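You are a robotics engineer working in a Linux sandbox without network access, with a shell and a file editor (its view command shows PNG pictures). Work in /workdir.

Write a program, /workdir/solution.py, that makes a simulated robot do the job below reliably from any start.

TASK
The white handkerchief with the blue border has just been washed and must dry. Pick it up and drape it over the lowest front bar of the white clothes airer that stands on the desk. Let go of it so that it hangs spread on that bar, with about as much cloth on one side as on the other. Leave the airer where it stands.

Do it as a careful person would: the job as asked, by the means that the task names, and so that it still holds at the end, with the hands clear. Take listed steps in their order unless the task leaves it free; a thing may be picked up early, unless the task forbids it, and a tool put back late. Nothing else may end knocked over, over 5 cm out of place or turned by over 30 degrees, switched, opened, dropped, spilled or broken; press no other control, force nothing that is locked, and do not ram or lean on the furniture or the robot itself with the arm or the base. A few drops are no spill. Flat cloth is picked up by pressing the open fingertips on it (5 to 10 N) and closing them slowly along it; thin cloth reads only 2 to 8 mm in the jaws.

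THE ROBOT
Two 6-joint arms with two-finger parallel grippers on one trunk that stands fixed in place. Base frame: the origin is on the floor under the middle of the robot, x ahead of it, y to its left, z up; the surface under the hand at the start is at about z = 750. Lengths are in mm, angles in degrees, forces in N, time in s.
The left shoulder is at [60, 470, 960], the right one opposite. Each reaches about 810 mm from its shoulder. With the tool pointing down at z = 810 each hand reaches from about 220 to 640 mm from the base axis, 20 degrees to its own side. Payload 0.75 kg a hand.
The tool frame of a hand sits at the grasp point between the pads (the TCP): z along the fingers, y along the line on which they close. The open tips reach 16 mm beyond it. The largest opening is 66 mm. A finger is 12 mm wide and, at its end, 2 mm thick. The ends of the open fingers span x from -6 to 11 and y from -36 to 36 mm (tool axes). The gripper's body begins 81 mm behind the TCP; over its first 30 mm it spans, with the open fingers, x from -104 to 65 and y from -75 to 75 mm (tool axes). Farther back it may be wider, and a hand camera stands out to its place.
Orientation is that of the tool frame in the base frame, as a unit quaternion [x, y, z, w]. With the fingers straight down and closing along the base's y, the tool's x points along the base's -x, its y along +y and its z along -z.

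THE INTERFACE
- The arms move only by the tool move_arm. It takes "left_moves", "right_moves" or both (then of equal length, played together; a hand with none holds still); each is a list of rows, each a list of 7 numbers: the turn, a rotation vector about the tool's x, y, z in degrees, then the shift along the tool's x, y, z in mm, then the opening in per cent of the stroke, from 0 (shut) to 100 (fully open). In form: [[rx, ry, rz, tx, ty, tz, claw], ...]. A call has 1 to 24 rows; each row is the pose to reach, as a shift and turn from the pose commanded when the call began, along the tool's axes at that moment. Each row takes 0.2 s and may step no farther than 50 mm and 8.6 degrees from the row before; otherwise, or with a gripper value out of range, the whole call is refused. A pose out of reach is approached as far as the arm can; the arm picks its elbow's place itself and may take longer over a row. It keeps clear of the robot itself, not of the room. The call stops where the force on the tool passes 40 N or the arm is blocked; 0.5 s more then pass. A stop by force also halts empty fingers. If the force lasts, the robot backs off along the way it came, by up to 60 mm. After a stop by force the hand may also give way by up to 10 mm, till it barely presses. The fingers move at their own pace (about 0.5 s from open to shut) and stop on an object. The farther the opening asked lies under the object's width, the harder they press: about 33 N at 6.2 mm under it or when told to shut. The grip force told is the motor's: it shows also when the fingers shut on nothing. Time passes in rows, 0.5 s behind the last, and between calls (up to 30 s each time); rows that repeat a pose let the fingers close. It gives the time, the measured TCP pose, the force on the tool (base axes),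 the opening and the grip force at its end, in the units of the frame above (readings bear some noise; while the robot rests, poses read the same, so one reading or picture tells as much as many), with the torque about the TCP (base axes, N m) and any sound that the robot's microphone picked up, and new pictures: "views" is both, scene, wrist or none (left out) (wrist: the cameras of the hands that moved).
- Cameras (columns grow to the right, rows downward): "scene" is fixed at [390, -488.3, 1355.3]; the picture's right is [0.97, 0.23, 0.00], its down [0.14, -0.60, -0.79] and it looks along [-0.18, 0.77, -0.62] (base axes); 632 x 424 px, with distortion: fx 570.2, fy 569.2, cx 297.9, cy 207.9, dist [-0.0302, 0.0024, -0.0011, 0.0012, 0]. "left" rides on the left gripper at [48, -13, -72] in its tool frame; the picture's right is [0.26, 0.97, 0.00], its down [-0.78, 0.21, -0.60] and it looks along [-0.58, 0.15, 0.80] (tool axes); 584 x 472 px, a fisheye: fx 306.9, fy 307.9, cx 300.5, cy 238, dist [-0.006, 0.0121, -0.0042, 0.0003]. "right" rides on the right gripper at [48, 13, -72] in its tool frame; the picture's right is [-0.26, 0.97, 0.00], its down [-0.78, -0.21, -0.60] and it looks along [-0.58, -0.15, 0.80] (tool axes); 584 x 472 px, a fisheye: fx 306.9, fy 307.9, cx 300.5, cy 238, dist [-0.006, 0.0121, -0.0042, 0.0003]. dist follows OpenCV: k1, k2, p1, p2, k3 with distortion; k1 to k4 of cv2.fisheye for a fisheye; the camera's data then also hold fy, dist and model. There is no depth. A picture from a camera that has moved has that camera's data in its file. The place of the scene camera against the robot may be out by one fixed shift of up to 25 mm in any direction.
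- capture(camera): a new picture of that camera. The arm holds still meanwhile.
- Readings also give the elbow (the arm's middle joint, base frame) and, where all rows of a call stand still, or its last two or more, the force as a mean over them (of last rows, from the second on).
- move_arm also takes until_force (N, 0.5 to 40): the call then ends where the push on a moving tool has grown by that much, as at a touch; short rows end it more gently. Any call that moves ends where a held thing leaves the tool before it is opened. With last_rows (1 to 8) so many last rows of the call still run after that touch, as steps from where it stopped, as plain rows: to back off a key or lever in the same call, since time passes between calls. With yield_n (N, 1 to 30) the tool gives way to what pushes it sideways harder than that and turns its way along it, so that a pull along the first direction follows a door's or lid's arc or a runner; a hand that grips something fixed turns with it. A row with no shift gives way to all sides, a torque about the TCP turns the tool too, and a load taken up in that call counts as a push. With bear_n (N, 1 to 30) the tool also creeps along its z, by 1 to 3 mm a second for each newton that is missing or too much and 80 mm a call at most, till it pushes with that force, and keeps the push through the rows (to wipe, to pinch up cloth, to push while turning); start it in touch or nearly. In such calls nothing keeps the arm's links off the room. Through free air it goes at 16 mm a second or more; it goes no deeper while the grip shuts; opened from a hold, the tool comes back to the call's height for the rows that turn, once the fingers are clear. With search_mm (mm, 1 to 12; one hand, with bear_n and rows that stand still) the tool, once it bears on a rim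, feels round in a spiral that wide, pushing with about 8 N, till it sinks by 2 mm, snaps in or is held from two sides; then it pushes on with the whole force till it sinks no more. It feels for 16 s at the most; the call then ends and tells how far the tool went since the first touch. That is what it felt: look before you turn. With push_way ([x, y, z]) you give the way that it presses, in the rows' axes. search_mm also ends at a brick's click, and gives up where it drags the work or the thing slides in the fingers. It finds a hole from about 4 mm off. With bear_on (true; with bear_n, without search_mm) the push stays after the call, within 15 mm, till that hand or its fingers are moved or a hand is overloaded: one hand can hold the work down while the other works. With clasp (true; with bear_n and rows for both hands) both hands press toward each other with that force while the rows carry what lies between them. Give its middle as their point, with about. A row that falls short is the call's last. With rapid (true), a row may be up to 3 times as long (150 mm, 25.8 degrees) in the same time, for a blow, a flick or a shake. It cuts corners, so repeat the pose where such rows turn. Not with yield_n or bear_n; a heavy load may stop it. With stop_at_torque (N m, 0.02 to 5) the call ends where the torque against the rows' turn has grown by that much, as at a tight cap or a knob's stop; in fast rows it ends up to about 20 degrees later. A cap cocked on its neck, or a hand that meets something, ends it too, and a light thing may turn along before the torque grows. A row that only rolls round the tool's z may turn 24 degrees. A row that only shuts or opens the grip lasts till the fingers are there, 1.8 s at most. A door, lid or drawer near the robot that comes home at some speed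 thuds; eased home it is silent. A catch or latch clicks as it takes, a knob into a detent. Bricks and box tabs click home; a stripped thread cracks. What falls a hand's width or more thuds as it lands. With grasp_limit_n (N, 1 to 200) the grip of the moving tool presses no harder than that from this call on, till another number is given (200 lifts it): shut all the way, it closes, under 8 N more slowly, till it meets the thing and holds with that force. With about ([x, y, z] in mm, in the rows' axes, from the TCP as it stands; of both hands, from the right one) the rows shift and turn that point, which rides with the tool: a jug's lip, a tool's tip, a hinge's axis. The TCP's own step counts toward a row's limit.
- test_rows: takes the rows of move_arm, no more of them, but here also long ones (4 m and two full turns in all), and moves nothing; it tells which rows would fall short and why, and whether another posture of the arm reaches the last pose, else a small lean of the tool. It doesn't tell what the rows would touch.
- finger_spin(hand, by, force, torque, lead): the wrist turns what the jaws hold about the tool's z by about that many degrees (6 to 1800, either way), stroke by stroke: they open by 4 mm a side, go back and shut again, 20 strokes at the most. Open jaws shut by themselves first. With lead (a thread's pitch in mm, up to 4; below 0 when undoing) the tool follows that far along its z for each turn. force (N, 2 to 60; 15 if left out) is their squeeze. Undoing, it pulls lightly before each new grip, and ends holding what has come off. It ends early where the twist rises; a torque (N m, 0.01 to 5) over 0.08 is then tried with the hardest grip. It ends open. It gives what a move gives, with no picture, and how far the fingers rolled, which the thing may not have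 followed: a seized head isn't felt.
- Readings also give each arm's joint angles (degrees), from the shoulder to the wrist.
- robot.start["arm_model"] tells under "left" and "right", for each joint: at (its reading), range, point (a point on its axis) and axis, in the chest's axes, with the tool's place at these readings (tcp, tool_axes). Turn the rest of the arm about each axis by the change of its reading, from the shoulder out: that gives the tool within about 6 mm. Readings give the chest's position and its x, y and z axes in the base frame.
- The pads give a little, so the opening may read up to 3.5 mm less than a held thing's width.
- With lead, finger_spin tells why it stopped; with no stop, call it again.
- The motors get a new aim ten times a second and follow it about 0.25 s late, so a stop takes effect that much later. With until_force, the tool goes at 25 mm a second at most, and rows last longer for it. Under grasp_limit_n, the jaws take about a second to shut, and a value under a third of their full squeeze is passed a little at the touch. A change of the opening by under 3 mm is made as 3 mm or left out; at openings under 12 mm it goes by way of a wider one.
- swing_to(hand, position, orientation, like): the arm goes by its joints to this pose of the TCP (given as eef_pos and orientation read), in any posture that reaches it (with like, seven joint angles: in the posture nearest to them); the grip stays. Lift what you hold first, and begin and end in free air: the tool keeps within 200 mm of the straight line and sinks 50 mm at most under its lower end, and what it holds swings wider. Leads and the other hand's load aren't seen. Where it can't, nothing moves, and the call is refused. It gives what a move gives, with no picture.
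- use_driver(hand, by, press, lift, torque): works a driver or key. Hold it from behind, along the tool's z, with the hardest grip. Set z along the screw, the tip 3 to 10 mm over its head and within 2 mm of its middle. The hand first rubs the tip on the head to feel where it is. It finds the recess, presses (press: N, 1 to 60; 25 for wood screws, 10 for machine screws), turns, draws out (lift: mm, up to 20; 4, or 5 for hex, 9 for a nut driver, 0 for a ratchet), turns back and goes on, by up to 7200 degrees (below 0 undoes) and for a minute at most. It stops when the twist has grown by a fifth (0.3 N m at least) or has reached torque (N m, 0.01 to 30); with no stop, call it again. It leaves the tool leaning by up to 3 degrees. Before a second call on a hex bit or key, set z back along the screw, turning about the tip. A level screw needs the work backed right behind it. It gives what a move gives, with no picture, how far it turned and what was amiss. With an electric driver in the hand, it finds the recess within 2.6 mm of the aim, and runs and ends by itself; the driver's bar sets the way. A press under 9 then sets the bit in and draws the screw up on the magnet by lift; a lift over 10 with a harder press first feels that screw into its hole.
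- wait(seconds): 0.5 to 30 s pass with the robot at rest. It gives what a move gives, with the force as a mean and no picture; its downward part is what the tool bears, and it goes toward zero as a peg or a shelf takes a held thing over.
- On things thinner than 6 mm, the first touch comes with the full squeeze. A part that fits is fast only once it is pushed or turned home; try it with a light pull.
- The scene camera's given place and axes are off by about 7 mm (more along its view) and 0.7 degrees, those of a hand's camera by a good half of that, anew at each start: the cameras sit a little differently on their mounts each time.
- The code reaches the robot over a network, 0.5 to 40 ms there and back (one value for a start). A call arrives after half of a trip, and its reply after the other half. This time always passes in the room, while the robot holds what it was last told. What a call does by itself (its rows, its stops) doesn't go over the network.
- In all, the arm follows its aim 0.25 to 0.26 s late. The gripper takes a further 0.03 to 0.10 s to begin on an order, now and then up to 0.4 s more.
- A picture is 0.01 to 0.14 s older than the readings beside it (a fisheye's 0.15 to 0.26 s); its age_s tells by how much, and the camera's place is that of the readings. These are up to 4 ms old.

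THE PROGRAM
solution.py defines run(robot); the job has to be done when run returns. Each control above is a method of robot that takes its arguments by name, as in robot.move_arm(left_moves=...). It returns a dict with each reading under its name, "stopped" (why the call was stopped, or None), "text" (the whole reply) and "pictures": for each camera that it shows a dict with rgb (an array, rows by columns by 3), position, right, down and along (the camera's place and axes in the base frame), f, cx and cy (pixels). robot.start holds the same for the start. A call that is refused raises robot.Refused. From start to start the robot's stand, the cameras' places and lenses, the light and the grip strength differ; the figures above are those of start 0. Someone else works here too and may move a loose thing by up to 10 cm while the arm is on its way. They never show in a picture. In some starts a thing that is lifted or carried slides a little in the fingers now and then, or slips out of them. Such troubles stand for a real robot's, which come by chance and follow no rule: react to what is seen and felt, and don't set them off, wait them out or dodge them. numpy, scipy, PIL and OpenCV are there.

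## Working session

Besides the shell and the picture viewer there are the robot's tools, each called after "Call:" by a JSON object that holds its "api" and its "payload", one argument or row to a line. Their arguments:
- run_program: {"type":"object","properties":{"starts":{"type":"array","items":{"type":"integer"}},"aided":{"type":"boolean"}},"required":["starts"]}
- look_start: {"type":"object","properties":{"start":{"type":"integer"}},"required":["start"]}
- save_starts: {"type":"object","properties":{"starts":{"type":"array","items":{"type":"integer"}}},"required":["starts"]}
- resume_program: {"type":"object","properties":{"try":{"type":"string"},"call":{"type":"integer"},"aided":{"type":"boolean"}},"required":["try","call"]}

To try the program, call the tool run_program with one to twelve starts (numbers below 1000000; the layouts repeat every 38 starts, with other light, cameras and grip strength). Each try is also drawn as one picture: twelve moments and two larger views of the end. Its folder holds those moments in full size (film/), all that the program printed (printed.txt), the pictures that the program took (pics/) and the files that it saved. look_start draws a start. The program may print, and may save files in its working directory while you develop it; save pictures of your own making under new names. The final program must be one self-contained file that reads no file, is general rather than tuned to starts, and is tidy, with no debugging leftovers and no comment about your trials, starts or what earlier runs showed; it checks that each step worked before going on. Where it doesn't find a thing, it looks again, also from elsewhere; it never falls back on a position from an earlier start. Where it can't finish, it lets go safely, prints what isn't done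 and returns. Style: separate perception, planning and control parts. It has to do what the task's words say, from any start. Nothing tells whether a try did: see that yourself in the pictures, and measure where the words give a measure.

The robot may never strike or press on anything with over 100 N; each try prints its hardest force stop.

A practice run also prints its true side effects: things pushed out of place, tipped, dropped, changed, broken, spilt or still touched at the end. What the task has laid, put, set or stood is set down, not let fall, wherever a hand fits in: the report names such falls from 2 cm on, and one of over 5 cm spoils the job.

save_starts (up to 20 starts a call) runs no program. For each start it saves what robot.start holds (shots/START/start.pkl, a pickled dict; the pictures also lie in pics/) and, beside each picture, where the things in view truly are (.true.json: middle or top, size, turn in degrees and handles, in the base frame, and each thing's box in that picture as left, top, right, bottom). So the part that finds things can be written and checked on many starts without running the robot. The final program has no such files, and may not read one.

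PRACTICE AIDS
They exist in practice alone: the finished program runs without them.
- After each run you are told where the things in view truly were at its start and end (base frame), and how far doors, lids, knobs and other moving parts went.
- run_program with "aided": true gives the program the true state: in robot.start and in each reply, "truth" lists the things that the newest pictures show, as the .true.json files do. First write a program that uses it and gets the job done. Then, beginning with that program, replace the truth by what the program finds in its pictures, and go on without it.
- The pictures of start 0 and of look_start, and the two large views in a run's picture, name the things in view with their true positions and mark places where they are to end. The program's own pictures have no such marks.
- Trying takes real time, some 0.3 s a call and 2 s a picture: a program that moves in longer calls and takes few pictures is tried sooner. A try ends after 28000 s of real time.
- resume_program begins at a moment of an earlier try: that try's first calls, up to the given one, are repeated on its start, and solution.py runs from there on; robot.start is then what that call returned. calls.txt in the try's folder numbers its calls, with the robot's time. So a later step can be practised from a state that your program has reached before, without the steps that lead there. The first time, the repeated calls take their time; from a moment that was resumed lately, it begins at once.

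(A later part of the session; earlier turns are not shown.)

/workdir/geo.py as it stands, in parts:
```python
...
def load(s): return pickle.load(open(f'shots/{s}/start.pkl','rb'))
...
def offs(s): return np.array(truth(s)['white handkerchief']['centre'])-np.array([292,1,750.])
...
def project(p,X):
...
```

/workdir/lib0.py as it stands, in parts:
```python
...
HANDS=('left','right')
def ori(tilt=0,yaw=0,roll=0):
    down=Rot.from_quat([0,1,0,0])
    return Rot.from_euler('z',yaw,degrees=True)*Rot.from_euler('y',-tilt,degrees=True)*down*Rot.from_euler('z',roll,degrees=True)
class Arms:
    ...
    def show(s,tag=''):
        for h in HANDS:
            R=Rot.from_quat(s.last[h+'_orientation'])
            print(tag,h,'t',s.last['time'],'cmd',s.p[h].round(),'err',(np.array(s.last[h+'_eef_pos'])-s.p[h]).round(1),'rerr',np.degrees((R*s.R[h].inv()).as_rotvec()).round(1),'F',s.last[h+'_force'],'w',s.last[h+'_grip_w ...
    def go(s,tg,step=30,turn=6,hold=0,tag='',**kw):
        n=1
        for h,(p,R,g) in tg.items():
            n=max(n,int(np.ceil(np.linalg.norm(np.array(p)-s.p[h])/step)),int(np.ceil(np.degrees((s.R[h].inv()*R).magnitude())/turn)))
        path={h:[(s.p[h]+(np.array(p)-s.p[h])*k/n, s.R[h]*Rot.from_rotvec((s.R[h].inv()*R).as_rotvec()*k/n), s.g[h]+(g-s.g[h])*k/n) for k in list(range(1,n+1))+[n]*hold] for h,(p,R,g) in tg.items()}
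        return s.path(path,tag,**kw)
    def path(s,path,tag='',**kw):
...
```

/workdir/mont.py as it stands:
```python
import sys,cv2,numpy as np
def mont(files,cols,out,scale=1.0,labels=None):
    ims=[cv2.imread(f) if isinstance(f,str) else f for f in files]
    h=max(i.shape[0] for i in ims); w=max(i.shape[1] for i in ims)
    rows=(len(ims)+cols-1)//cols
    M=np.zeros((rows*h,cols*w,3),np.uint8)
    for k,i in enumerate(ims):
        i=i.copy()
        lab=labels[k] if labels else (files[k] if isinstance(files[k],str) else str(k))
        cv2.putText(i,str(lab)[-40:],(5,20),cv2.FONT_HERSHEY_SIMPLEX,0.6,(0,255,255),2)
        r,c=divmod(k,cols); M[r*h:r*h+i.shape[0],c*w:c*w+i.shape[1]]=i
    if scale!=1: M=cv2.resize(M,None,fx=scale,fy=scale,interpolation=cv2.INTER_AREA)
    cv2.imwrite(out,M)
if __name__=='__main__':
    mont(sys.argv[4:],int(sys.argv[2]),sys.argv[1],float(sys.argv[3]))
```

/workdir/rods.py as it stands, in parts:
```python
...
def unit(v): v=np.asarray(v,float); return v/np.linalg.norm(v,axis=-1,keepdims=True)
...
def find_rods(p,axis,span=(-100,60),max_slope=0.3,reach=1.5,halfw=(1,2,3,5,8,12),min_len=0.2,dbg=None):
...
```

View /workdir/tmp/m1.png

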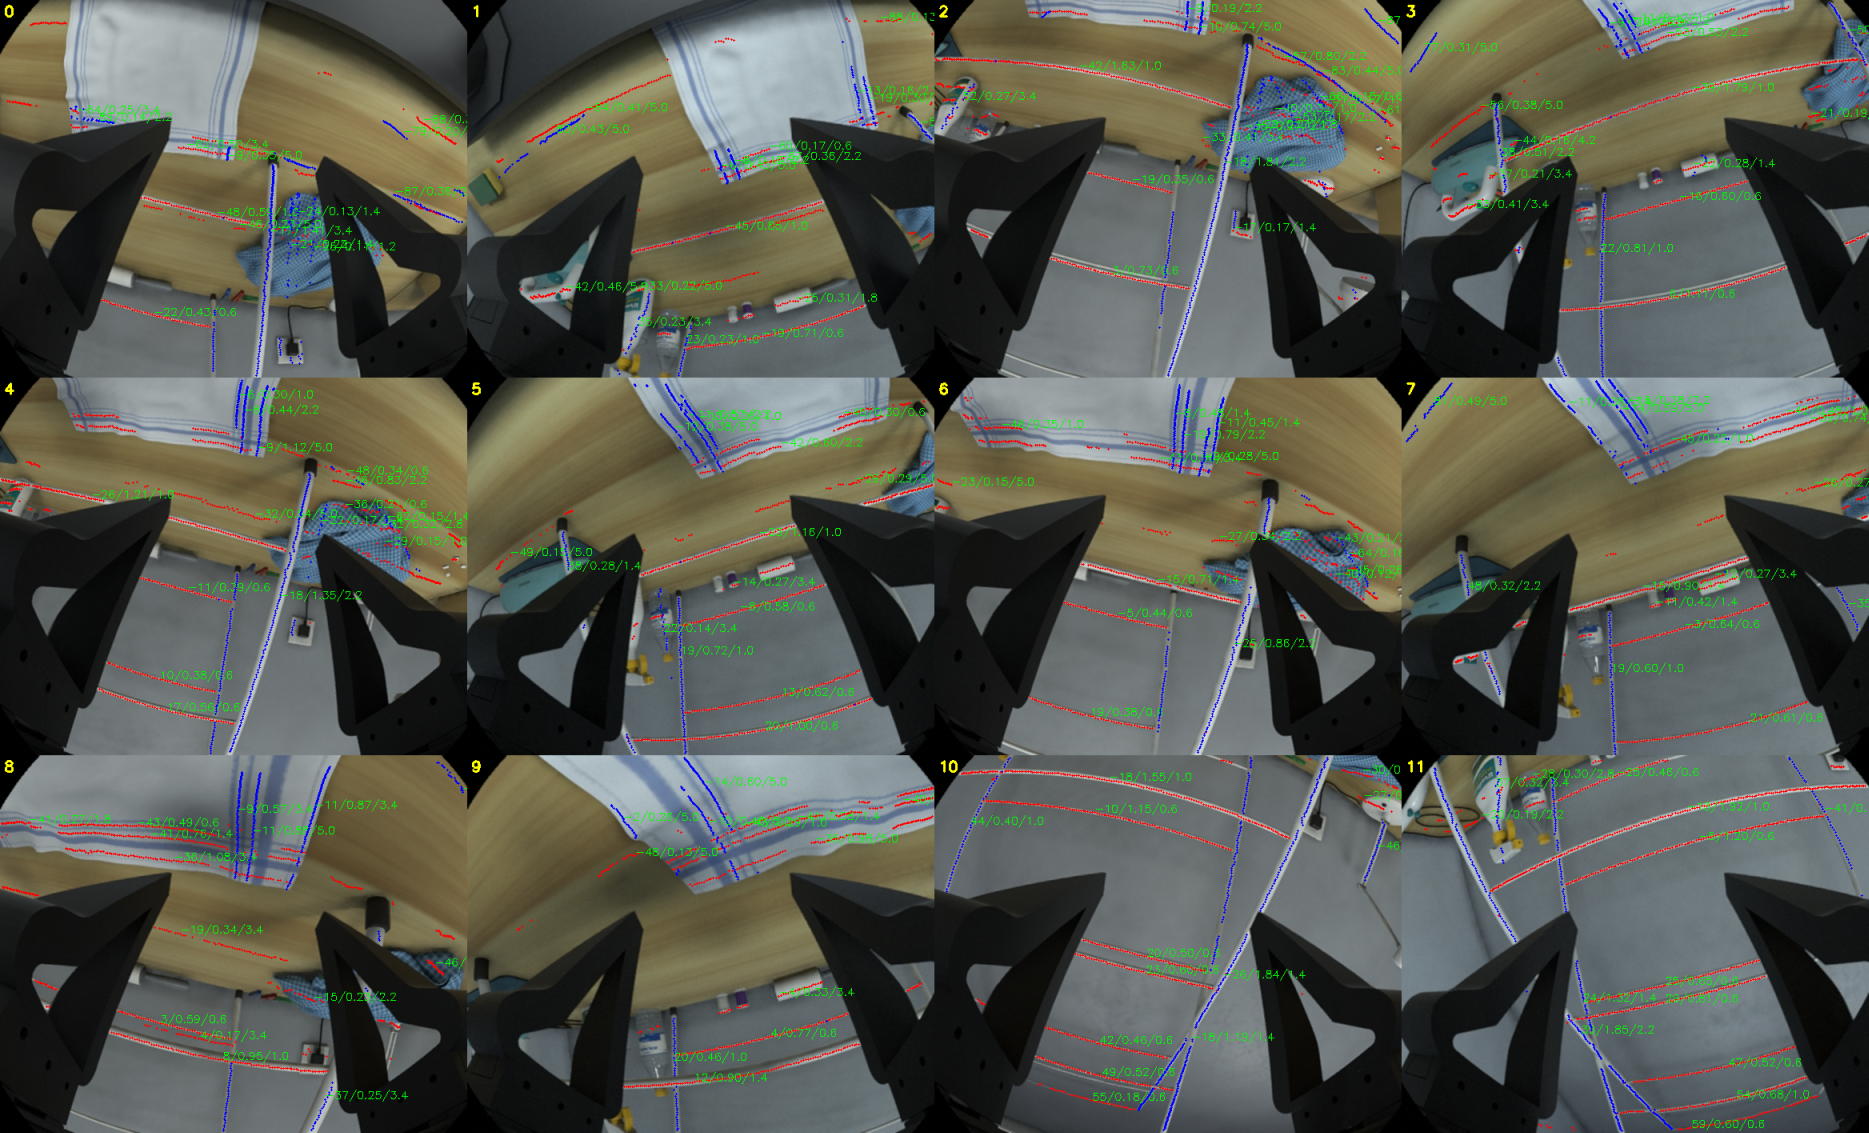

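```bash
cd /workdir; cat > calib.py <<'E'
from rods import *
from scipy.spatial.transform import Rotation as Rot
from scipy.optimize import least_squares
DIM=np.array([239.5,0.3516,300,873,1105,1337,1570,1800,2039.])
def model(off,dim=DIM):
    c=np.array([645,-70,0])+off; hx,sl,hy=dim[:3]; L=[]
    for s in (-1,1):
        X=lambda z:c[0]+s*(hx-sl*(z-755))
        for y in (-hy,hy): L.append((1,np.array([X(755),c[1]+y,755]),np.array([X(2039),c[1]+y,2039])))
        for z in dim[3:]: L.append((0,np.array([X(z),c[1]-hy,z]),np.array([X(z),c[1]+hy,z])))
    return np.array([l[0] for l in L]),np.array([l[1] for l in L]),np.array([l[2] for l in L])
def points(p):
    out=[]
    sm=cv2.GaussianBlur(p['rgb'],(0,0),0.6).astype(float)
    for kind,rs in enumerate((find_rods(p,[0,1,0]),find_rods(p,[0,0,1],span=(-80,80),max_slope=.5,reach=2))):
        for r in rs:
            uv=project(p,p['position']+r['rays']).round().astype(int).clip(0,[583,471]); c=np.median(sm[uv[:,1],uv[:,0]],0)
            if (c.max()-c.min())/c.max()>0.22: continue
            d=r['rays'][::3]; d=d[d[:,2]/np.hypot(d[:,0],d[:,1])>-1.5]
            out+= [np.r_[kind,v] for v in d]
    return np.array(out)
def resid(P,o,E,M,assoc=None):
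    kind,A,B=M; d=P[:,1:]@E.T; a=unit(A-o); b=unit(B-o); n=unit(np.cross(a,b))
    r=d@n.T
    if assoc is not None: return r[np.arange(len(P)),assoc]
    ins=(d@np.cross(n,a).T>-0.03)&(d@np.cross(b,n).T>-0.03)&(P[:,:1]==kind[None])
    r=np.where(ins,r,9); k=abs(r).argmin(1)
    return r[np.arange(len(P)),k],k
def fit(P,pos,M,x0=None):
    if x0 is None:
        g=np.radians(np.arange(-7,7.1,1.75)); G=np.array(np.meshgrid(g,g,g)).reshape(3,-1).T
        c=[np.minimum(abs(resid(P[::3],pos,E,M)[0]),.025).mean() for E in Rot.from_rotvec(G).as_matrix()]
        starts=[np.r_[G[k],0,0,0] for k in np.argsort(c)[:6]]
    else: starts=[x0]
    best=None
    for x in starts:
        for thr in (.04,.025,.012,.008):
            r,k=resid(P,pos+x[3:],Rot.from_rotvec(x[:3]).as_matrix(),M); s=abs(r)<thr
            f=lambda x:np.r_[resid(P[s],pos+x[3:],Rot.from_rotvec(x[:3]).as_matrix(),M,k[s])/.006,x[3:]/8,x[:3]/.07]
            x=least_squares(f,x,x_scale=[.01]*3+[3]*3,loss='soft_l1',max_nfev=10).x
        r,k=resid(P,pos+x[3:],Rot.from_rotvec(x[:3]).as_matrix(),M); c=np.minimum(abs(r),.01).sum()/.01+0.5*(x[3:]**2).sum()/64
        if best is None or c<best[0]: best=(c,x,abs(r)<.008,k,r)
    return best
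if __name__=='__main__':
    data=[]
    for s in (0,1,2,3,4,5,7,14):
        log=pickle.load(open(f'runs/009_start{s}/log.pkl','rb')); off=offs(s)
        for h in ('left','right'):
            for k in range(2,9):
                p=log[k]['pictures'][h]; P=points(p); c,x,ins,a,r=fit(P,p['position'],model(off))
                data.append(dict(s=s,h=h,k=k,P=P,x=x,pos=p['position'],off=off,tcp=np.array(log[k][h+'_eef_pos'])))
    dim=DIM.copy()
    from scipy.sparse import lil_matrix
    for it in range(3):
        for d in data: _,d['x'],d['in'],d['a'],d['r']=fit(d['P'],d['pos'],model(d['off'],dim),d['x'])
        def blocks(v):
            for i,d in enumerate(data):
                x=v[9+6*i:15+6*i]
                yield np.r_[resid(d['P'][d['in']],d['pos']+x[3:],Rot.from_rotvec(x[:3]).as_matrix(),model(d['off'],v[:9]),d['a'][d['in']])/.006,x[3:]/8,x[:3]/.07]
        v=np.r_[dim,np.concatenate([d['x'] for d in data])]; ns=[len(b) for b in blocks(v)]
        S=lil_matrix((sum(ns),len(v))); o=0
        for i,n in enumerate(ns): S[o:o+n,:9]=1; S[o:o+n,9+6*i:15+6*i]=1; o+=n
        v=least_squares(lambda v:np.concatenate(list(blocks(v))),v,jac_sparsity=S,x_scale='jac',loss='soft_l1',max_nfev=15).x
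        dim=v[:9]; print(dim.round(3))
        for i,d in enumerate(data): d['x']=v[9+6*i:15+6*i]
    pickle.dump((dim,data),open('tmp/calib.pkl','wb'))
    for s in (0,1,2,3,4,14):
        for h in ('left','right'):
            D=[d for d in data if d['s']==s and d['h']==h]
            print(s,h[0],'rot',' | '.join('%4.1f %4.1f %4.1f'%tuple(np.degrees(d['x'][:3])) for d in D))
            print(s,h[0],'tcp',' | '.join('%4.0f %4.0f %4.0f'%tuple(d['x'][3:]+np.cross(d['x'][:3],d['tcp']-d['pos'])) for d in D))
E
time python3 calib.py
```

```text
[2.408490e+02 3.510000e-01 3.033740e+02 8.709860e+02 1.106288e+03
 1.342589e+03 1.579195e+03 1.813242e+03 2.055073e+03]
[2.408690e+02 3.510000e-01 3.033490e+02 8.709850e+02 1.106291e+03
 1.342589e+03 1.579313e+03 1.816527e+03 2.055087e+03]
[2.408760e+02 3.510000e-01 3.033450e+02 8.709860e+02 1.106293e+03
 1.342589e+03 1.579342e+03 1.817333e+03 2.055247e+03]
0 l rot  0.4  3.1  1.5 |  0.6  2.5  2.2 |  0.6  1.8  2.7 |  0.2  1.1  4.4 |  0.9  0.7 -1.4 |  0.5  1.8  2.7 | -0.2  3.0  2.1
0 l tcp    9   11   -0 |   11   12    2 |   13   12    1 |    3   -2    0 |    1   -2   -0 |   14   12    1 |   14   14    2
0 r rot -0.6 -0.9  0.9 | -0.5 -0.9  1.1 | -0.6 -0.8  1.4 | -0.6 -0.4  1.3 | -0.5 -0.0  1.4 | -0.6 -0.8  1.5 | -1.1 -0.9  0.9
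0 r tcp   -4    8   -0 |   -2    6   -0 |    1    1   -1 |    1    3    0 |    1    3    2 |    1    3   -3 |   -4    8    2
1 l rot  2.6 -2.7 -0.9 |  2.3 -2.9 -1.7 |  2.4 -3.0 -2.2 |  2.3 -2.5 -2.3 |  2.7 -2.8 -3.3 |  2.4 -3.0 -2.4 |  2.0 -2.6  0.2
1 l tcp    1   -5   11 |    3   -5   12 |    5   -5   11 |    2  -11   10 |    2   -5    6 |    6   -5    9 |   -7   -8   12
1 r rot  0.3 -4.0  0.1 |  0.6 -3.6  1.1 |  0.7 -3.0  2.1 |  0.4 -1.9  2.6 |  0.3 -1.2  3.1 |  0.6 -3.1  2.1 |  0.4 -3.9  1.2
1 r tcp    7    8    6 |    7    9    5 |    8    7    3 |    8    5    3 |    2    5    2 |   10    8    2 |   -1   12   17
2 l rot -2.4 -0.3 -0.1 | -2.4  0.1 -0.0 | -2.3  0.1 -0.1 | -2.6  0.4  0.2 | -2.4  0.6  0.1 | -2.4  0.1 -0.3 | -1.9 -0.4 -1.6
2 l tcp   -7   -3    4 |   -8   -3    3 |   -5   -1    2 |   -5   -4    3 |   -4   -1    5 |   -5   -1    1 |   -9   -4    4
2 r rot  3.2  2.8 -3.8 |  3.1  2.7 -4.7 |  3.5  2.2 -5.4 |  3.4  1.6 -5.9 |  3.4  1.5 -6.2 |  3.3  2.0 -5.3 |  4.6  2.9 -2.2
2 r tcp   -6   -7   -3 |   -4   -9   -2 |   -2   -7   -2 |   -4   -8   -1 |   -3   -8   -2 |    0   -8   -4 |   -2   -9   -6
3 l rot -0.0 -0.2  2.3 | -0.2 -0.5  1.9 | -0.1 -0.6  1.9 | -0.2 -0.6  2.2 | -0.2 -0.4  1.6 | -0.0 -0.8  1.8 | -1.7  0.1  1.9
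3 l tcp    2    8   -1 |    4    8   -0 |    5    6   -1 |    5    2   -2 |   -0    3    0 |    6    7   -2 |    3    9    1
3 r rot  3.5  4.6 -4.9 |  3.1  3.9 -6.3 |  3.3  3.3 -7.2 |  3.5  2.5 -7.9 |  3.6  2.5 -8.0 |  3.3  3.3 -7.1 |  4.6  4.5 -2.9
3 r tcp   -4   -8   -9 |   -1  -12   -7 |    4  -13   -7 |   -3  -11   -7 |   -4  -11   -5 |    4  -11   -9 |    4  -13  -14
4 l rot  2.6 -4.6 -1.7 |  2.1 -4.7 -3.0 |  2.0 -4.3 -3.7 |  2.3 -3.6 -4.6 |  2.4 -2.9 -5.3 |  2.1 -4.5 -4.1 |  2.1 -4.9 -0.5
4 l tcp    0  -10    6 |    1  -12    6 |    0  -14    5 |    5  -12    3 |    5  -10    5 |    3  -12    2 |   -9  -13   11
4 r rot -0.9  2.4 -2.0 | -1.0  1.4 -2.6 | -0.9  1.0 -3.1 | -0.7  0.2 -3.3 | -0.8  0.9 -3.1 | -1.1  0.8 -2.9 | -0.1  1.9 -2.5
4 r tcp    5   -6  -11 |    8   -8   -9 |   12  -10   -8 |    2   -6  -10 |   -1   -6   -3 |   13  -11  -10 |   11   -8   -8
14 l rot -0.1 -0.2  1.7 | -0.1 -0.7  1.6 | -0.2 -0.6  1.5 | -0.2 -0.5  2.1 | -0.2 -0.4  1.9 | -0.0 -0.7  1.5 | -1.0 -0.3  1.2
14 l tcp   -5    4   -1 |   -3    5    0 |   -2    5   -0 |   -3   -0   -0 |   -0    2    2 |    0    5   -2 |   -3    3   -4
14 r rot -3.3  0.2  1.5 | -3.3 -0.4  1.4 | -3.2 -0.3  1.5 | -3.0 -0.4  1.1 | -3.0  0.3  1.1 | -3.2 -0.3  1.6 | -3.7  0.0 -0.4
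14 r tcp    4   -7   -6 |    6   -8   -5 |    9   -9   -5 |    2   -1   -5 |    0    0    0 |   10   -8   -6 |    8   -7   -3
real	0m59.054s
user	1m16.280s
sys	0m3.054s
```

```bash
cd /workdir; cat > joints.py <<'E'
from calib import *
dim,data=pickle.load(open('tmp/calib.pkl','rb'))
def axes(m,q,chest):
    R=np.eye(3); t=np.zeros(3); out=[]
    for at,pt,ax,a in zip(m['at'],m['point'],m['axis'],q):
        ax=np.array(ax); pt=np.array(pt)
        if not ax.any(): continue
        out.append((R@ax,R@pt+t+chest))
        Q=Rot.from_rotvec(unit(ax)*np.radians(a-at)).as_matrix(); t=t+R@(pt-Q@pt); R=R@Q
    return out,R@np.array(m['tcp'])+t+chest
np.set_printoptions(linewidth=200,suppress=True)
for s in (0,1,2,3,4,5,7,14):
    log=pickle.load(open(f'runs/009_start{s}/log.pkl','rb'))
    for h in ('left','right'):
        D=[d for d in data if d['s']==s and d['h']==h and d['k'] not in (5,6)]; A=[];b=[]
        for d in D:
            r=log[d['k']]; ax,tcp=axes(log[0]['arm_model'][h],r[h+'_joint angles'],np.array(r['chest position']))
            Rt=Rot.from_quat(r[h+'_orientation']).as_matrix()
            J=np.array([np.r_[a,np.cross(a,d['pos']-p)] for a,p in ax]).T
            J=np.c_[J,np.r_[Rt,np.zeros((3,3))],np.r_[np.zeros((3,3)),Rt]]
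            W=np.r_[[1/.004]*3,[1/2.]*3]; A.append(J*W[:,None]); b.append(d['x']*W)
        pr=np.diag(1/np.r_[np.radians([1,1,1,3,3,3,.3,.3,.3]),2,2,2])
        x=np.linalg.lstsq(np.vstack(A+[pr]),np.r_[np.concatenate(b),np.zeros(12)],rcond=None)[0]
        res=((np.concatenate(b)-np.vstack(A)@x).reshape(-1,6)/W)
        print(s,h[0],'dq',np.degrees(x[:9]).round(1),x[9:].round(1),'res rms',np.degrees(res[:,:3].std(0)).round(2),np.sqrt((res[:,3:]**2).mean(0)).round(1))
E
python3 joints.py
```

```text
0 l dq [-1.6 -0.4 -0.5  2.6  1.5 -1.5  0.1  0.5  0. ] [-4.6  1.4  3.2] res rms [0.25 0.04 0.05] [1.1 0.9 1. ]
0 r dq [ 0.4  0.8 -0.3 -1.  -0.3 -0.2 -0.1 -0.2 -0. ] [ 0.4  0.7 -1.9] res rms [0.11 0.07 0.07] [2.7 2.2 0.8]
1 l dq [ 1.1  0.7 -0.9 -3.   1.8 -0.6 -0.  -0.2  0.1] [-4.1 -2.5 -3.2] res rms [0.08 0.09 0.17] [2.1 1.8 1.3]
1 r dq [ 1.1  0.8 -0.4 -4.1 -0.5  2.4 -0.2 -0.3  0. ] [-2.9 -0.1  0.6] res rms [0.06 0.07 0.11] [3.  2.  2.2]
2 l dq [ 0.6 -0.8  0.8  0.1 -1.6  1.6  0.1 -0.1 -0. ] [ 0.1  1.6 -1.7] res rms [0.11 0.03 0.09] [1.9 1.5 1.1]
2 r dq [-0.9 -0.9  0.2  3.3  0.2  2.9 -0.1  0.   0.1] [ 0.7 -1.9  1. ] res rms [0.07 0.08 0.11] [1.4 0.7 1.2]
3 l dq [ 0.  -0.1 -0.1 -0.6  1.6  1.9  0.3  0.1 -0.1] [-0.3  2.2  3.3] res rms [0.13 0.14 0.07] [1.1 0.6 0.9]
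3 r dq [-1.9 -0.4 -0.   5.   0.5  2.6 -0.3 -0.2  0.1] [ 0.6 -1.7  2.2] res rms [0.05 0.13 0.08] [1.2 1.1 1.2]
4 l dq [ 1.9  1.4 -1.  -5.   1.   0.3 -0.  -0.3  0. ] [ 0.1 -2.2 -0.7] res rms [0.11 0.11 0.11] [2.  0.8 1.1]
4 r dq [-1.4  1.  -0.6  1.8  1.6 -0.3 -0.4 -0.   0. ] [-1.4 -0.9  4.6] res rms [0.07 0.18 0.09] [2.1 0.8 1.1]
5 l dq [ 0.6 -0.3  0.2 -1.5  0.6 -0.3  0.1 -0.2 -0. ] [-0.7  0.8 -1.2] res rms [0.07 0.05 0.1 ] [1.8 0.7 1.1]
5 r dq [ 1.2 -0.6  0.5  0.2 -0.6  0.5  0.1 -0.4  0. ] [ 5.7  1.  -5.6] res rms [0.37 0.05 0.15] [2.6 2.4 1. ]
7 l dq [ 1.2  0.3  0.1 -1.7 -2.2  2.1 -0.1 -0.  -0. ] [ 0.1 -0.7 -0.1] res rms [0.15 0.11 0.06] [1.8 0.8 2.3]
7 r dq [-1.  -0.7  0.3  4.9  0.3 -0.2 -0.   0.   0. ] [ 2.7 -0.7 -0.2] res rms [0.13 0.09 0.15] [1.3 0.6 1.2]
14 l dq [ 0.2  0.   0.2 -0.4  1.   1.8  0.2 -0.2 -0. ] [ 1.8  1.1 -0.5] res rms [0.06 0.13 0.03] [1.4 0.5 1.3]
14 r dq [-0.6  0.6 -0.2 -0.3  1.4 -3.1 -0.2 -0.1 -0. ] [-0.6 -1.4  3.5] res rms [0.1  0.08 0.07] [2.  0.5 0.6]
```

```bash
cd /workdir; sed -i 's/            print(tag,h,/            print(file=LOG,*(tag,h,/; s/s.last\[.stopped.\] or ..)$/s.last["stopped"] or ""),flush=True)/; s/^HANDS=.*/HANDS=("left","right"); LOG=open("log.txt","w")/' lib0.py; cat lib0.py > solution.py; cat >> solution.py <<'E'
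def cloth(r):
    for t in r.get('truth',[]):
        if 'handk' in t['name']: return t
def pc(r):
    c=cloth(r)
    if c: print('   cloth',c['centre'],c['own_corners'],c['top_z'],c['lies_open'],file=LOG,flush=True)
FIX={'left':Rot.from_rotvec(np.radians([0.9,1.5,-1.8])),'right':Rot.from_rotvec(np.radians([2.0,1.5,-1.2]))}
def O(h,t): return FIX[h]*ori(t)
def run(robot):
    a=Arms(robot); a.show()
    c=cloth(robot.start); C=np.array(c['own_corners'])
    z=ori(35).apply([0,0,1])
    P={'left':C[3]+[-26,-30,18],'right':C[2]+[-38,30,18]}
    g=60
    a.go({h:(P[h]-z*170,O(h,35),g) for h in HANDS})
    a.go({h:(P[h]+[0,0,10],O(h,35),g) for h in HANDS},step=20)
    a.go({h:(P[h]+[0,0,-16],O(h,35),g) for h in HANDS},step=2.5,hold=2,views='both',tag='press')
    r=a.path({h:[(a.p[h],O(h,35),gg) for gg in list(np.linspace(g,0,9))+[0,0,0]] for h in HANDS},views='both',tag='shut')
    r=a.go({h:(P[h]-z*40,O(h,35),0) for h in HANDS},step=10,views='both',tag='lift');pc(r)
    r=a.go({h:(P[h]-z*170,O(h,35),0) for h in HANDS},step=15,tag='lift')
    bx,bz=445,872; yc=-70; W=240
    Y={'left':yc+W/2,'right':yc-W/2}
    r=a.go({h:([370,Y[h],1100],O(h,55),0) for h in HANDS},step=15,views='both',tag='lift');pc(r)
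    r=a.go({h:([390,Y[h],1195],O(h,70),0) for h in HANDS},step=15,tag='high')
    r=a.go({h:([bx+42,Y[h],1195],O(h,70),0) for h in HANDS},step=10,hold=4,views='both',tag='over');pc(r)
    r=a.go({h:([bx+35,Y[h],bz+115],O(h,60),0) for h in HANDS},step=12,hold=2,views='both',tag='down');pc(r)
    L=118
    def arc(a0,a1,t0,t1,n):
        return {h:[(np.array([bx-L*np.sin(np.radians(p)),Y[h],bz+L*np.cos(np.radians(p))]),O(h,t),0) for p,t in zip(np.linspace(a0,a1,n),np.linspace(t0,t1,n))] for h in HANDS}
    r=a.path(arc(-12,90,60,35,20),views='both',tag='arc');pc(r)
    r=a.path(arc(94,142,35,35,12),views='both',tag='arc');pc(r)
    r=a.go({h:(a.p[h],O(h,35),60) for h in HANDS},hold=4,views='both',tag='open');pc(r)
    r=a.go({h:(a.p[h]-z*120+[-30,0,0],O(h,35),60) for h in HANDS},step=12,views='both',tag='away');pc(r)
    r=a.go({h:([280,Y[h],1000],O(h,20),100) for h in HANDS},step=20,views='both',tag='away');pc(r)
E
```

```text
(no output)
```

Call:
{"api": "run_program", "payload": {
  "starts": [14],
  "aided": true
}}

```text
start 14: the program ran to its end; ended at 47 s after 15 calls; force stops 0; side effects: none; picture: runs/010_start14/film.png
truly, at the start (base frame, mm): white handkerchief middle [292.0, -49.0, 750.0], its own corners [[142.0, 93.0, 721.0], [147.0, -207.0, 742.0], [451.0, -192.0, 751.0], [428.0, 118.0, 751.0]], 93% lying open
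truly, at the end (base frame, mm): white handkerchief middle [420.0, -74.0, 804.0], its own corners [[456.0, 82.0, 807.0], [460.0, -216.0, 791.0], [406.0, -209.0, 768.0], [400.0, 70.0, 765.0]], 35% lying open
truly, parts that move: lint roller drum turns from 0 (shut) to 360 (open) degrees: -0 at the start, -0 to -0 on the way, -0 at the end; spray bottle trigger turns from 0 (shut) to 20 (open) degrees: -0 at the start, -0 to -0 on the way, -0 at the end; iron heat dial turns from 0 (shut) to 270 (open) degrees: 0 at the start, 0 to 0 on the way, 0 at the end
```

```bash
cd /workdir; d=$(ls -dt runs/* | head -1); grep -e cloth -e shut -e press $d/log.txt | cut -c1-170; python3 mont.py tmp/m1.png 4 0.75 $(ls $d/pics/0*_scene.png | tail -n +3) $d/pics/015_left.png $d/pics/015_right.png
```

```text
press left t 7.4 cmd [402.  88. 753.] err [ 3.3 -5.4 15.9] rerr [-1.  -1.  -0.3] F [-8.6, 10.5, 14.9] w 39.5 q [59, 40, 0, 96, -54, 36, 99] 
press right t 7.4 cmd [ 413. -162.  753.] err [ 5.3  3.9 15.1] rerr [ 0.9 -1.6 -0.1] F [-8.3, -8.9, 16.8] w 39.5 q [52, 34, 0, 111, -69, 27, 114] 
shut left t 15.4 cmd [402.  88. 753.] err [ 3.9 -7.7 16. ] rerr [-1.4 -1.2 -0.5] F [-0.9, -0.7, 13.0] w 1.8 q [59, 41, 0, 96, -54, 36, 100] 
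shut right t 15.4 cmd [ 413. -162.  753.] err [ 7.2  6.6 15.2] rerr [ 1.  -1.7  0.3] F [-2.6, -3.0, 12.4] w 5.6 q [51, 34, 0, 110, -69, 27, 114] 
   cloth [278.0, -49.0, 755.0] [[140.0, 96.0, 712.0], [145.0, -203.0, 719.0], [427.0, -167.0, 762.0], [406.0, 100.0, 765.0]] 788.0 0.84
   cloth [358.0, -69.0, 959.0] [[338.0, 87.0, 813.0], [356.0, -210.0, 799.0], [411.0, -199.0, 1066.0], [402.0, 65.0, 1077.0]] 1098.0 0.19
   cloth [481.0, -75.0, 1062.0] [[464.0, 74.0, 908.0], [480.0, -221.0, 905.0], [530.0, -202.0, 1185.0], [521.0, 63.0, 1186.0]] 1205.0 0.18
   cloth [474.0, -74.0, 869.0] [[476.0, 88.0, 751.0], [478.0, -217.0, 752.0], [525.0, -203.0, 983.0], [516.0, 63.0, 980.0]] 1002.0 0.23
   cloth [405.0, -72.0, 841.0] [[448.0, 83.0, 764.0], [453.0, -215.0, 751.0], [367.0, -200.0, 852.0], [355.0, 63.0, 854.0]] 877.0 0.47
   cloth [420.0, -74.0, 804.0] [[452.0, 81.0, 807.0], [461.0, -219.0, 794.0], [409.0, -204.0, 761.0], [395.0, 67.0, 761.0]] 877.0 0.34
   cloth [420.0, -74.0, 804.0] [[455.0, 82.0, 807.0], [459.0, -216.0, 791.0], [406.0, -209.0, 768.0], [400.0, 70.0, 765.0]] 877.0 0.35
   cloth [420.0, -74.0, 804.0] [[456.0, 82.0, 807.0], [460.0, -216.0, 791.0], [406.0, -209.0, 768.0], [400.0, 70.0, 765.0]] 877.0 0.35
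   cloth [420.0, -74.0, 804.0] [[456.0, 82.0, 807.0], [460.0, -216.0, 791.0], [406.0, -209.0, 768.0], [400.0, 70.0, 765.0]] 877.0 0.35
```

View /workdir/tmp/m1.png

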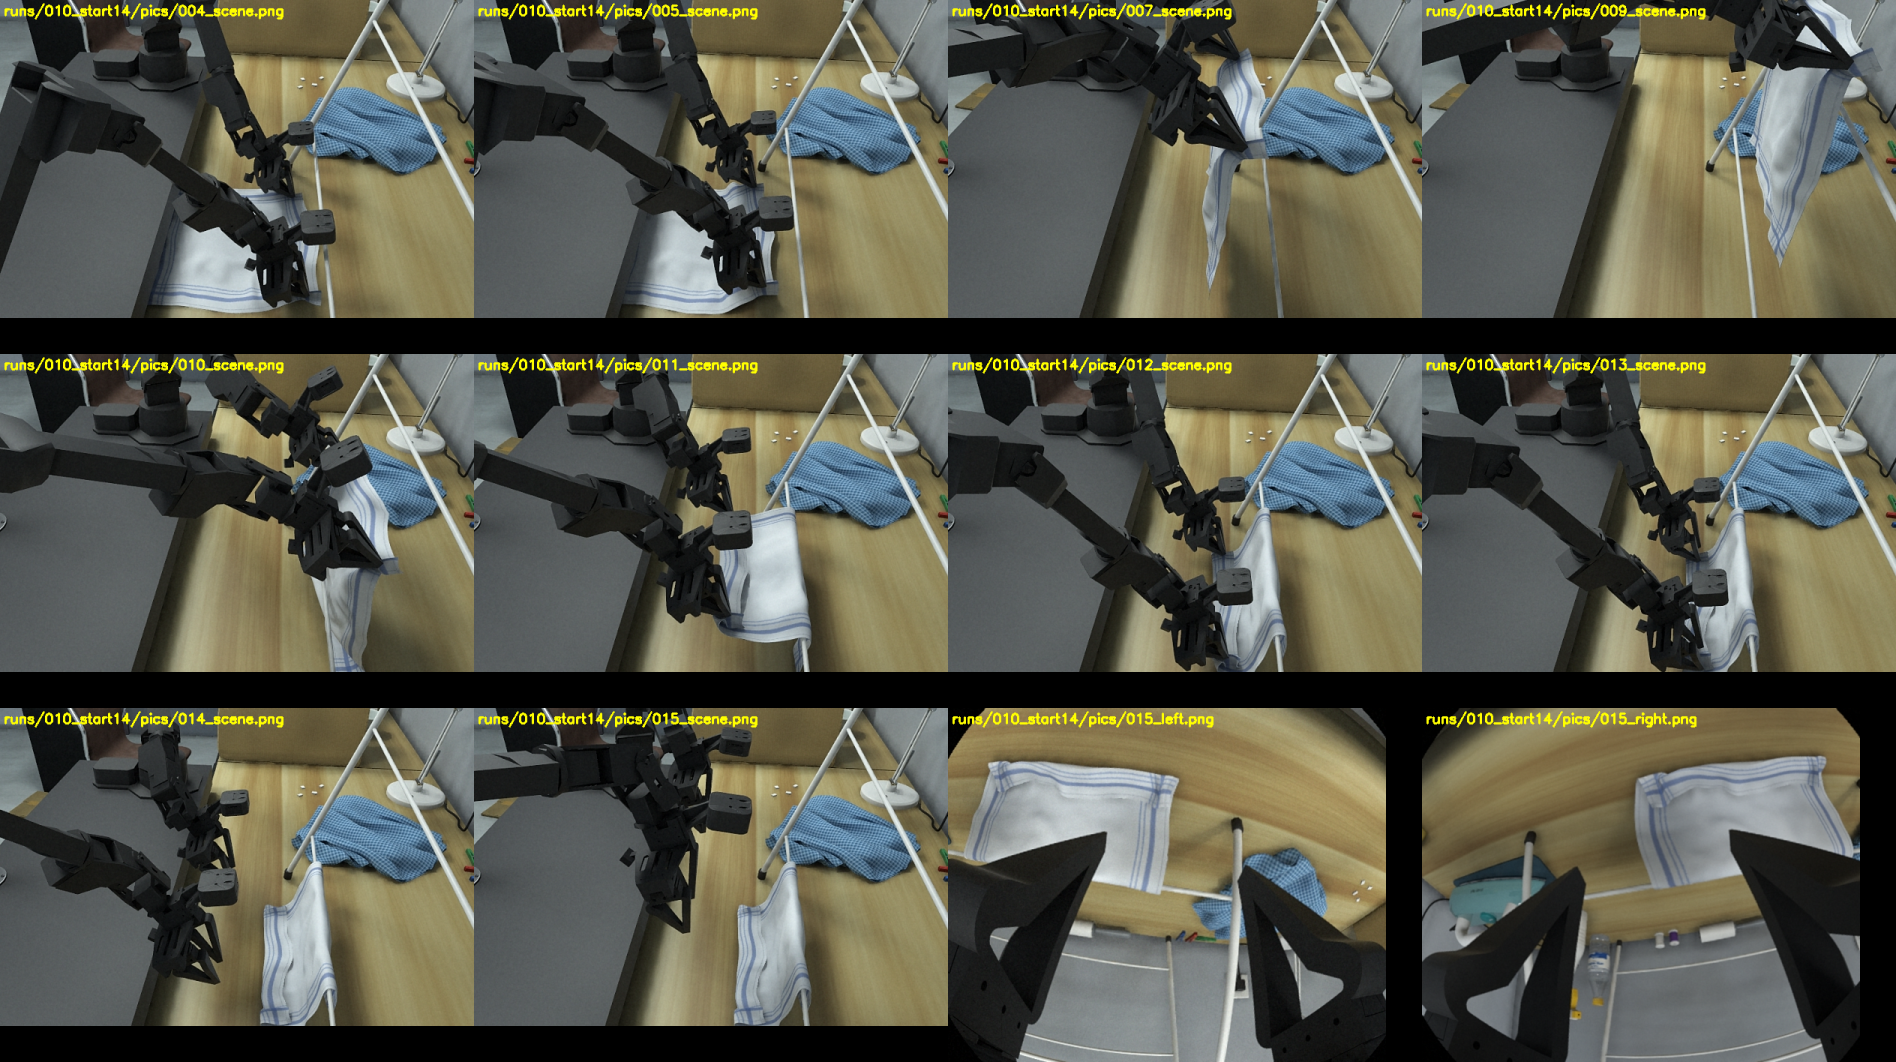

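```bash
cd /workdir; cat lib0.py > head.py; cat >> head.py <<'E'
def cloth(r):
    for t in r.get('truth',[]):
        if 'handk' in t['name']: return t
def pc(r):
    c=cloth(r)
    if c: print('   cloth',c['centre'],c['own_corners'],c['top_z'],c['lies_open'],file=LOG,flush=True)
FIX={'left':Rot.from_rotvec(np.radians([0.9,1.5,-1.8])),'right':Rot.from_rotvec(np.radians([2.0,1.5,-1.2]))}
def O(h,t): return FIX[h]*ori(t)
z=ori(35).apply([0,0,1])
P={'left':np.array([402,88,769.]),'right':np.array([413,-162,769.])}
bx,bz=445,872; yc=-70; W=244
Y={'left':yc+W/2,'right':yc-W/2}
def arc(a0,a1,t0,t1,n,L):
    return {h:[(np.array([bx+L*np.sin(np.radians(p)),Y[h],bz+L*np.cos(np.radians(p))])-16*ori(t).apply([0,0,1])-(np.array([8,0,-5]) if h=='right' else 0),O(h,t),0) for p,t in zip(np.linspace(a0,a1,n),np.linspace(t0,t1,n))] for h in HANDS}
def resumed(robot):
    a=Arms(robot)
    for h in HANDS: a.p[h]=P[h]-z*170; a.R[h]=O(h,35); a.g[h]=0
    return a
E
cat head.py > solution.py; cat >> solution.py <<'E'
def run(robot):
    a=resumed(robot)
    r=a.go({h:([380,Y[h],1010],O(h,35),0) for h in HANDS},step=15,views='both',tag='lift');pc(r)
    L=112
    r=a.go({h:v[0] for h,v in arc(0,0,35,35,1,L).items()},step=10,views='scene');pc(r)
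    r=a.path(arc(5,45,35,35,9,L),views='scene',tag='arc');pc(r)
    r=a.path(arc(50,90,35,25,9,L),views='both',tag='arc');pc(r)
    r=a.path(arc(94,115,25,15,7,L),views='both',tag='arc');pc(r)
    r=a.go({h:(a.p[h],a.R[h],60) for h in HANDS},hold=4,views='both',tag='open');pc(r)
    r=a.go({h:([520,Y[h],935],O(h,35),60) for h in HANDS},step=12,views='scene',tag='away');pc(r)
    r=a.go({h:([400,Y[h],1000],O(h,35),60) for h in HANDS},step=15,views='both',tag='away');pc(r)
    r=a.go({h:([280,Y[h],1000],O(h,30),100) for h in HANDS},step=20,views='both',tag='away');pc(r)
E
```

```text
(no output)
```

Call:
{"api": "resume_program", "payload": {
  "try": "runs/010_start14",
  "call": 6,
  "aided": true
}}

```text
start 14: the program ran to its end; ended at 38 s after 9 calls; force stops 1, the hardest at 40 N; side effects: none; picture: runs/011_start14/film.png
truly, at the start (base frame, mm): white handkerchief middle [292.0, -49.0, 750.0], its own corners [[142.0, 93.0, 721.0], [147.0, -207.0, 742.0], [451.0, -192.0, 751.0], [428.0, 118.0, 751.0]], 93% lying open
truly, at the end (base frame, mm): white handkerchief middle [440.0, -76.0, 804.0], its own corners [[377.0, 81.0, 755.0], [367.0, -218.0, 752.0], [443.0, -217.0, 764.0], [454.0, 73.0, 765.0]], 28% lying open
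truly, parts that move: lint roller drum turns from 0 (shut) to 360 (open) degrees: -0 at the start, -0 to -0 on the way, -0 at the end; spray bottle trigger turns from 0 (shut) to 20 (open) degrees: -0 at the start, -0 to -0 on the way, -0 at the end; iron heat dial turns from 0 (shut) to 270 (open) degrees: 0 at the start, 0 to 0 on the way, 0 at the end; blue peg arm turns from 0 (shut) to 22 (open) degrees: -0 at the start, -0 to -0 on the way, -0 at the end; red peg arm turns from 0 (shut) to 22 (open) degrees: -0 at the start, -0 to -0 on the way, -0 at the end
```

```bash
cd /workdir; d=$(ls -dt runs/* | head -1); echo $d; grep -e cloth -e arc $d/log.txt | cut -c1-150; python3 mont.py tmp/m1.png 4 0.75 $(ls $d/pics/0*_scene.png | tail -n 9) $(ls $d/pics/0*_right.png | tail -n 5|head -2)  $(ls $d/pics/0*_right.png | tail -n 1)
```

```text
runs/011_start14
   cloth [345.0, -68.0, 881.0] [[300.0, 95.0, 752.0], [271.0, -204.0, 752.0], [410.0, -200.0, 964.0], [401.0, 65.0, 985.0]] 1008.0 0.36
   cloth [395.0, -76.0, 877.0] [[337.0, 76.0, 752.0], [327.0, -223.0, 752.0], [456.0, -201.0, 971.0], [455.0, 64.0, 971.0]] 996.0 0.37
arc left t 25.9 cmd [515.  52. 964.] err [-8.  -4.9 11.6] rerr [-1.2 -0.3 -0.4] F [-16.4, 15.6, 0.9] w 1.8 q [51, 39, 0, 53, -27, 66, 55] 
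arc right t 25.9 cmd [ 507. -192.  969.] err [-3.   2.3  7.1] rerr [ 0.3 -0.4  0.2] F [-14.3, -9.0, 1.4] w 1.8 q [40, 17, 0, 90, -27, 48, 55] 
   cloth [451.0, -76.0, 859.0] [[367.0, 76.0, 755.0], [366.0, -223.0, 753.0], [536.0, -201.0, 943.0], [533.0, 61.0, 948.0]] 970.0 0.5
arc left t 27.7 cmd [550.  52. 887.] err [-18.6 -17.6  94.9] rerr [ -3.8 -10.2  -1.9] F [21.2, -24.4, 11.5] w 1.8 q [49, 46, 0, 41, -24, 69, 50] stopp
arc right t 27.7 cmd [ 542. -192.  892.] err [-9.6 11.9 90.9] rerr [  2.9 -10.9   0.7] F [15.0, 10.9, 7.6] w 1.8 q [37, 21, 0, 83, -23, 47, 50] stoppe
   cloth [464.0, -76.0, 864.0] [[378.0, 79.0, 752.0], [369.0, -222.0, 753.0], [565.0, -189.0, 948.0], [559.0, 47.0, 952.0]] 975.0 0.55
arc left t 29.6 cmd [542.  52. 840.] err [-17.2 -27.8 141.6] rerr [ -6.8 -13.7  -1.6] F [-26.7, 21.5, 11.1] w 1.8 q [48, 51, 0, 29, -16, 77, 46] 
arc right t 29.6 cmd [ 534. -192.  845.] err [ -4.4  20.4 137.4] rerr [  6.  -15.6   1.3] F [-28.0, -12.8, 19.3] w 1.8 q [36, 22, 0, 79, -13, 51, 42] 
   cloth [461.0, -76.0, 862.0] [[378.0, 79.0, 752.0], [371.0, -222.0, 753.0], [558.0, -176.0, 946.0], [548.0, 35.0, 950.0]] 974.0 0.5
   cloth [440.0, -76.0, 804.0] [[377.0, 81.0, 755.0], [367.0, -218.0, 752.0], [444.0, -217.0, 763.0], [457.0, 72.0, 765.0]] 878.0 0.29
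   cloth [440.0, -76.0, 804.0] [[377.0, 81.0, 755.0], [367.0, -218.0, 752.0], [443.0, -217.0, 764.0], [454.0, 73.0, 765.0]] 878.0 0.28
   cloth [440.0, -76.0, 804.0] [[377.0, 81.0, 755.0], [367.0, -218.0, 752.0], [443.0, -217.0, 764.0], [454.0, 73.0, 765.0]] 878.0 0.28
   cloth [440.0, -76.0, 804.0] [[377.0, 81.0, 755.0], [367.0, -218.0, 752.0], [443.0, -217.0, 764.0], [454.0, 73.0, 765.0]] 878.0 0.28
```

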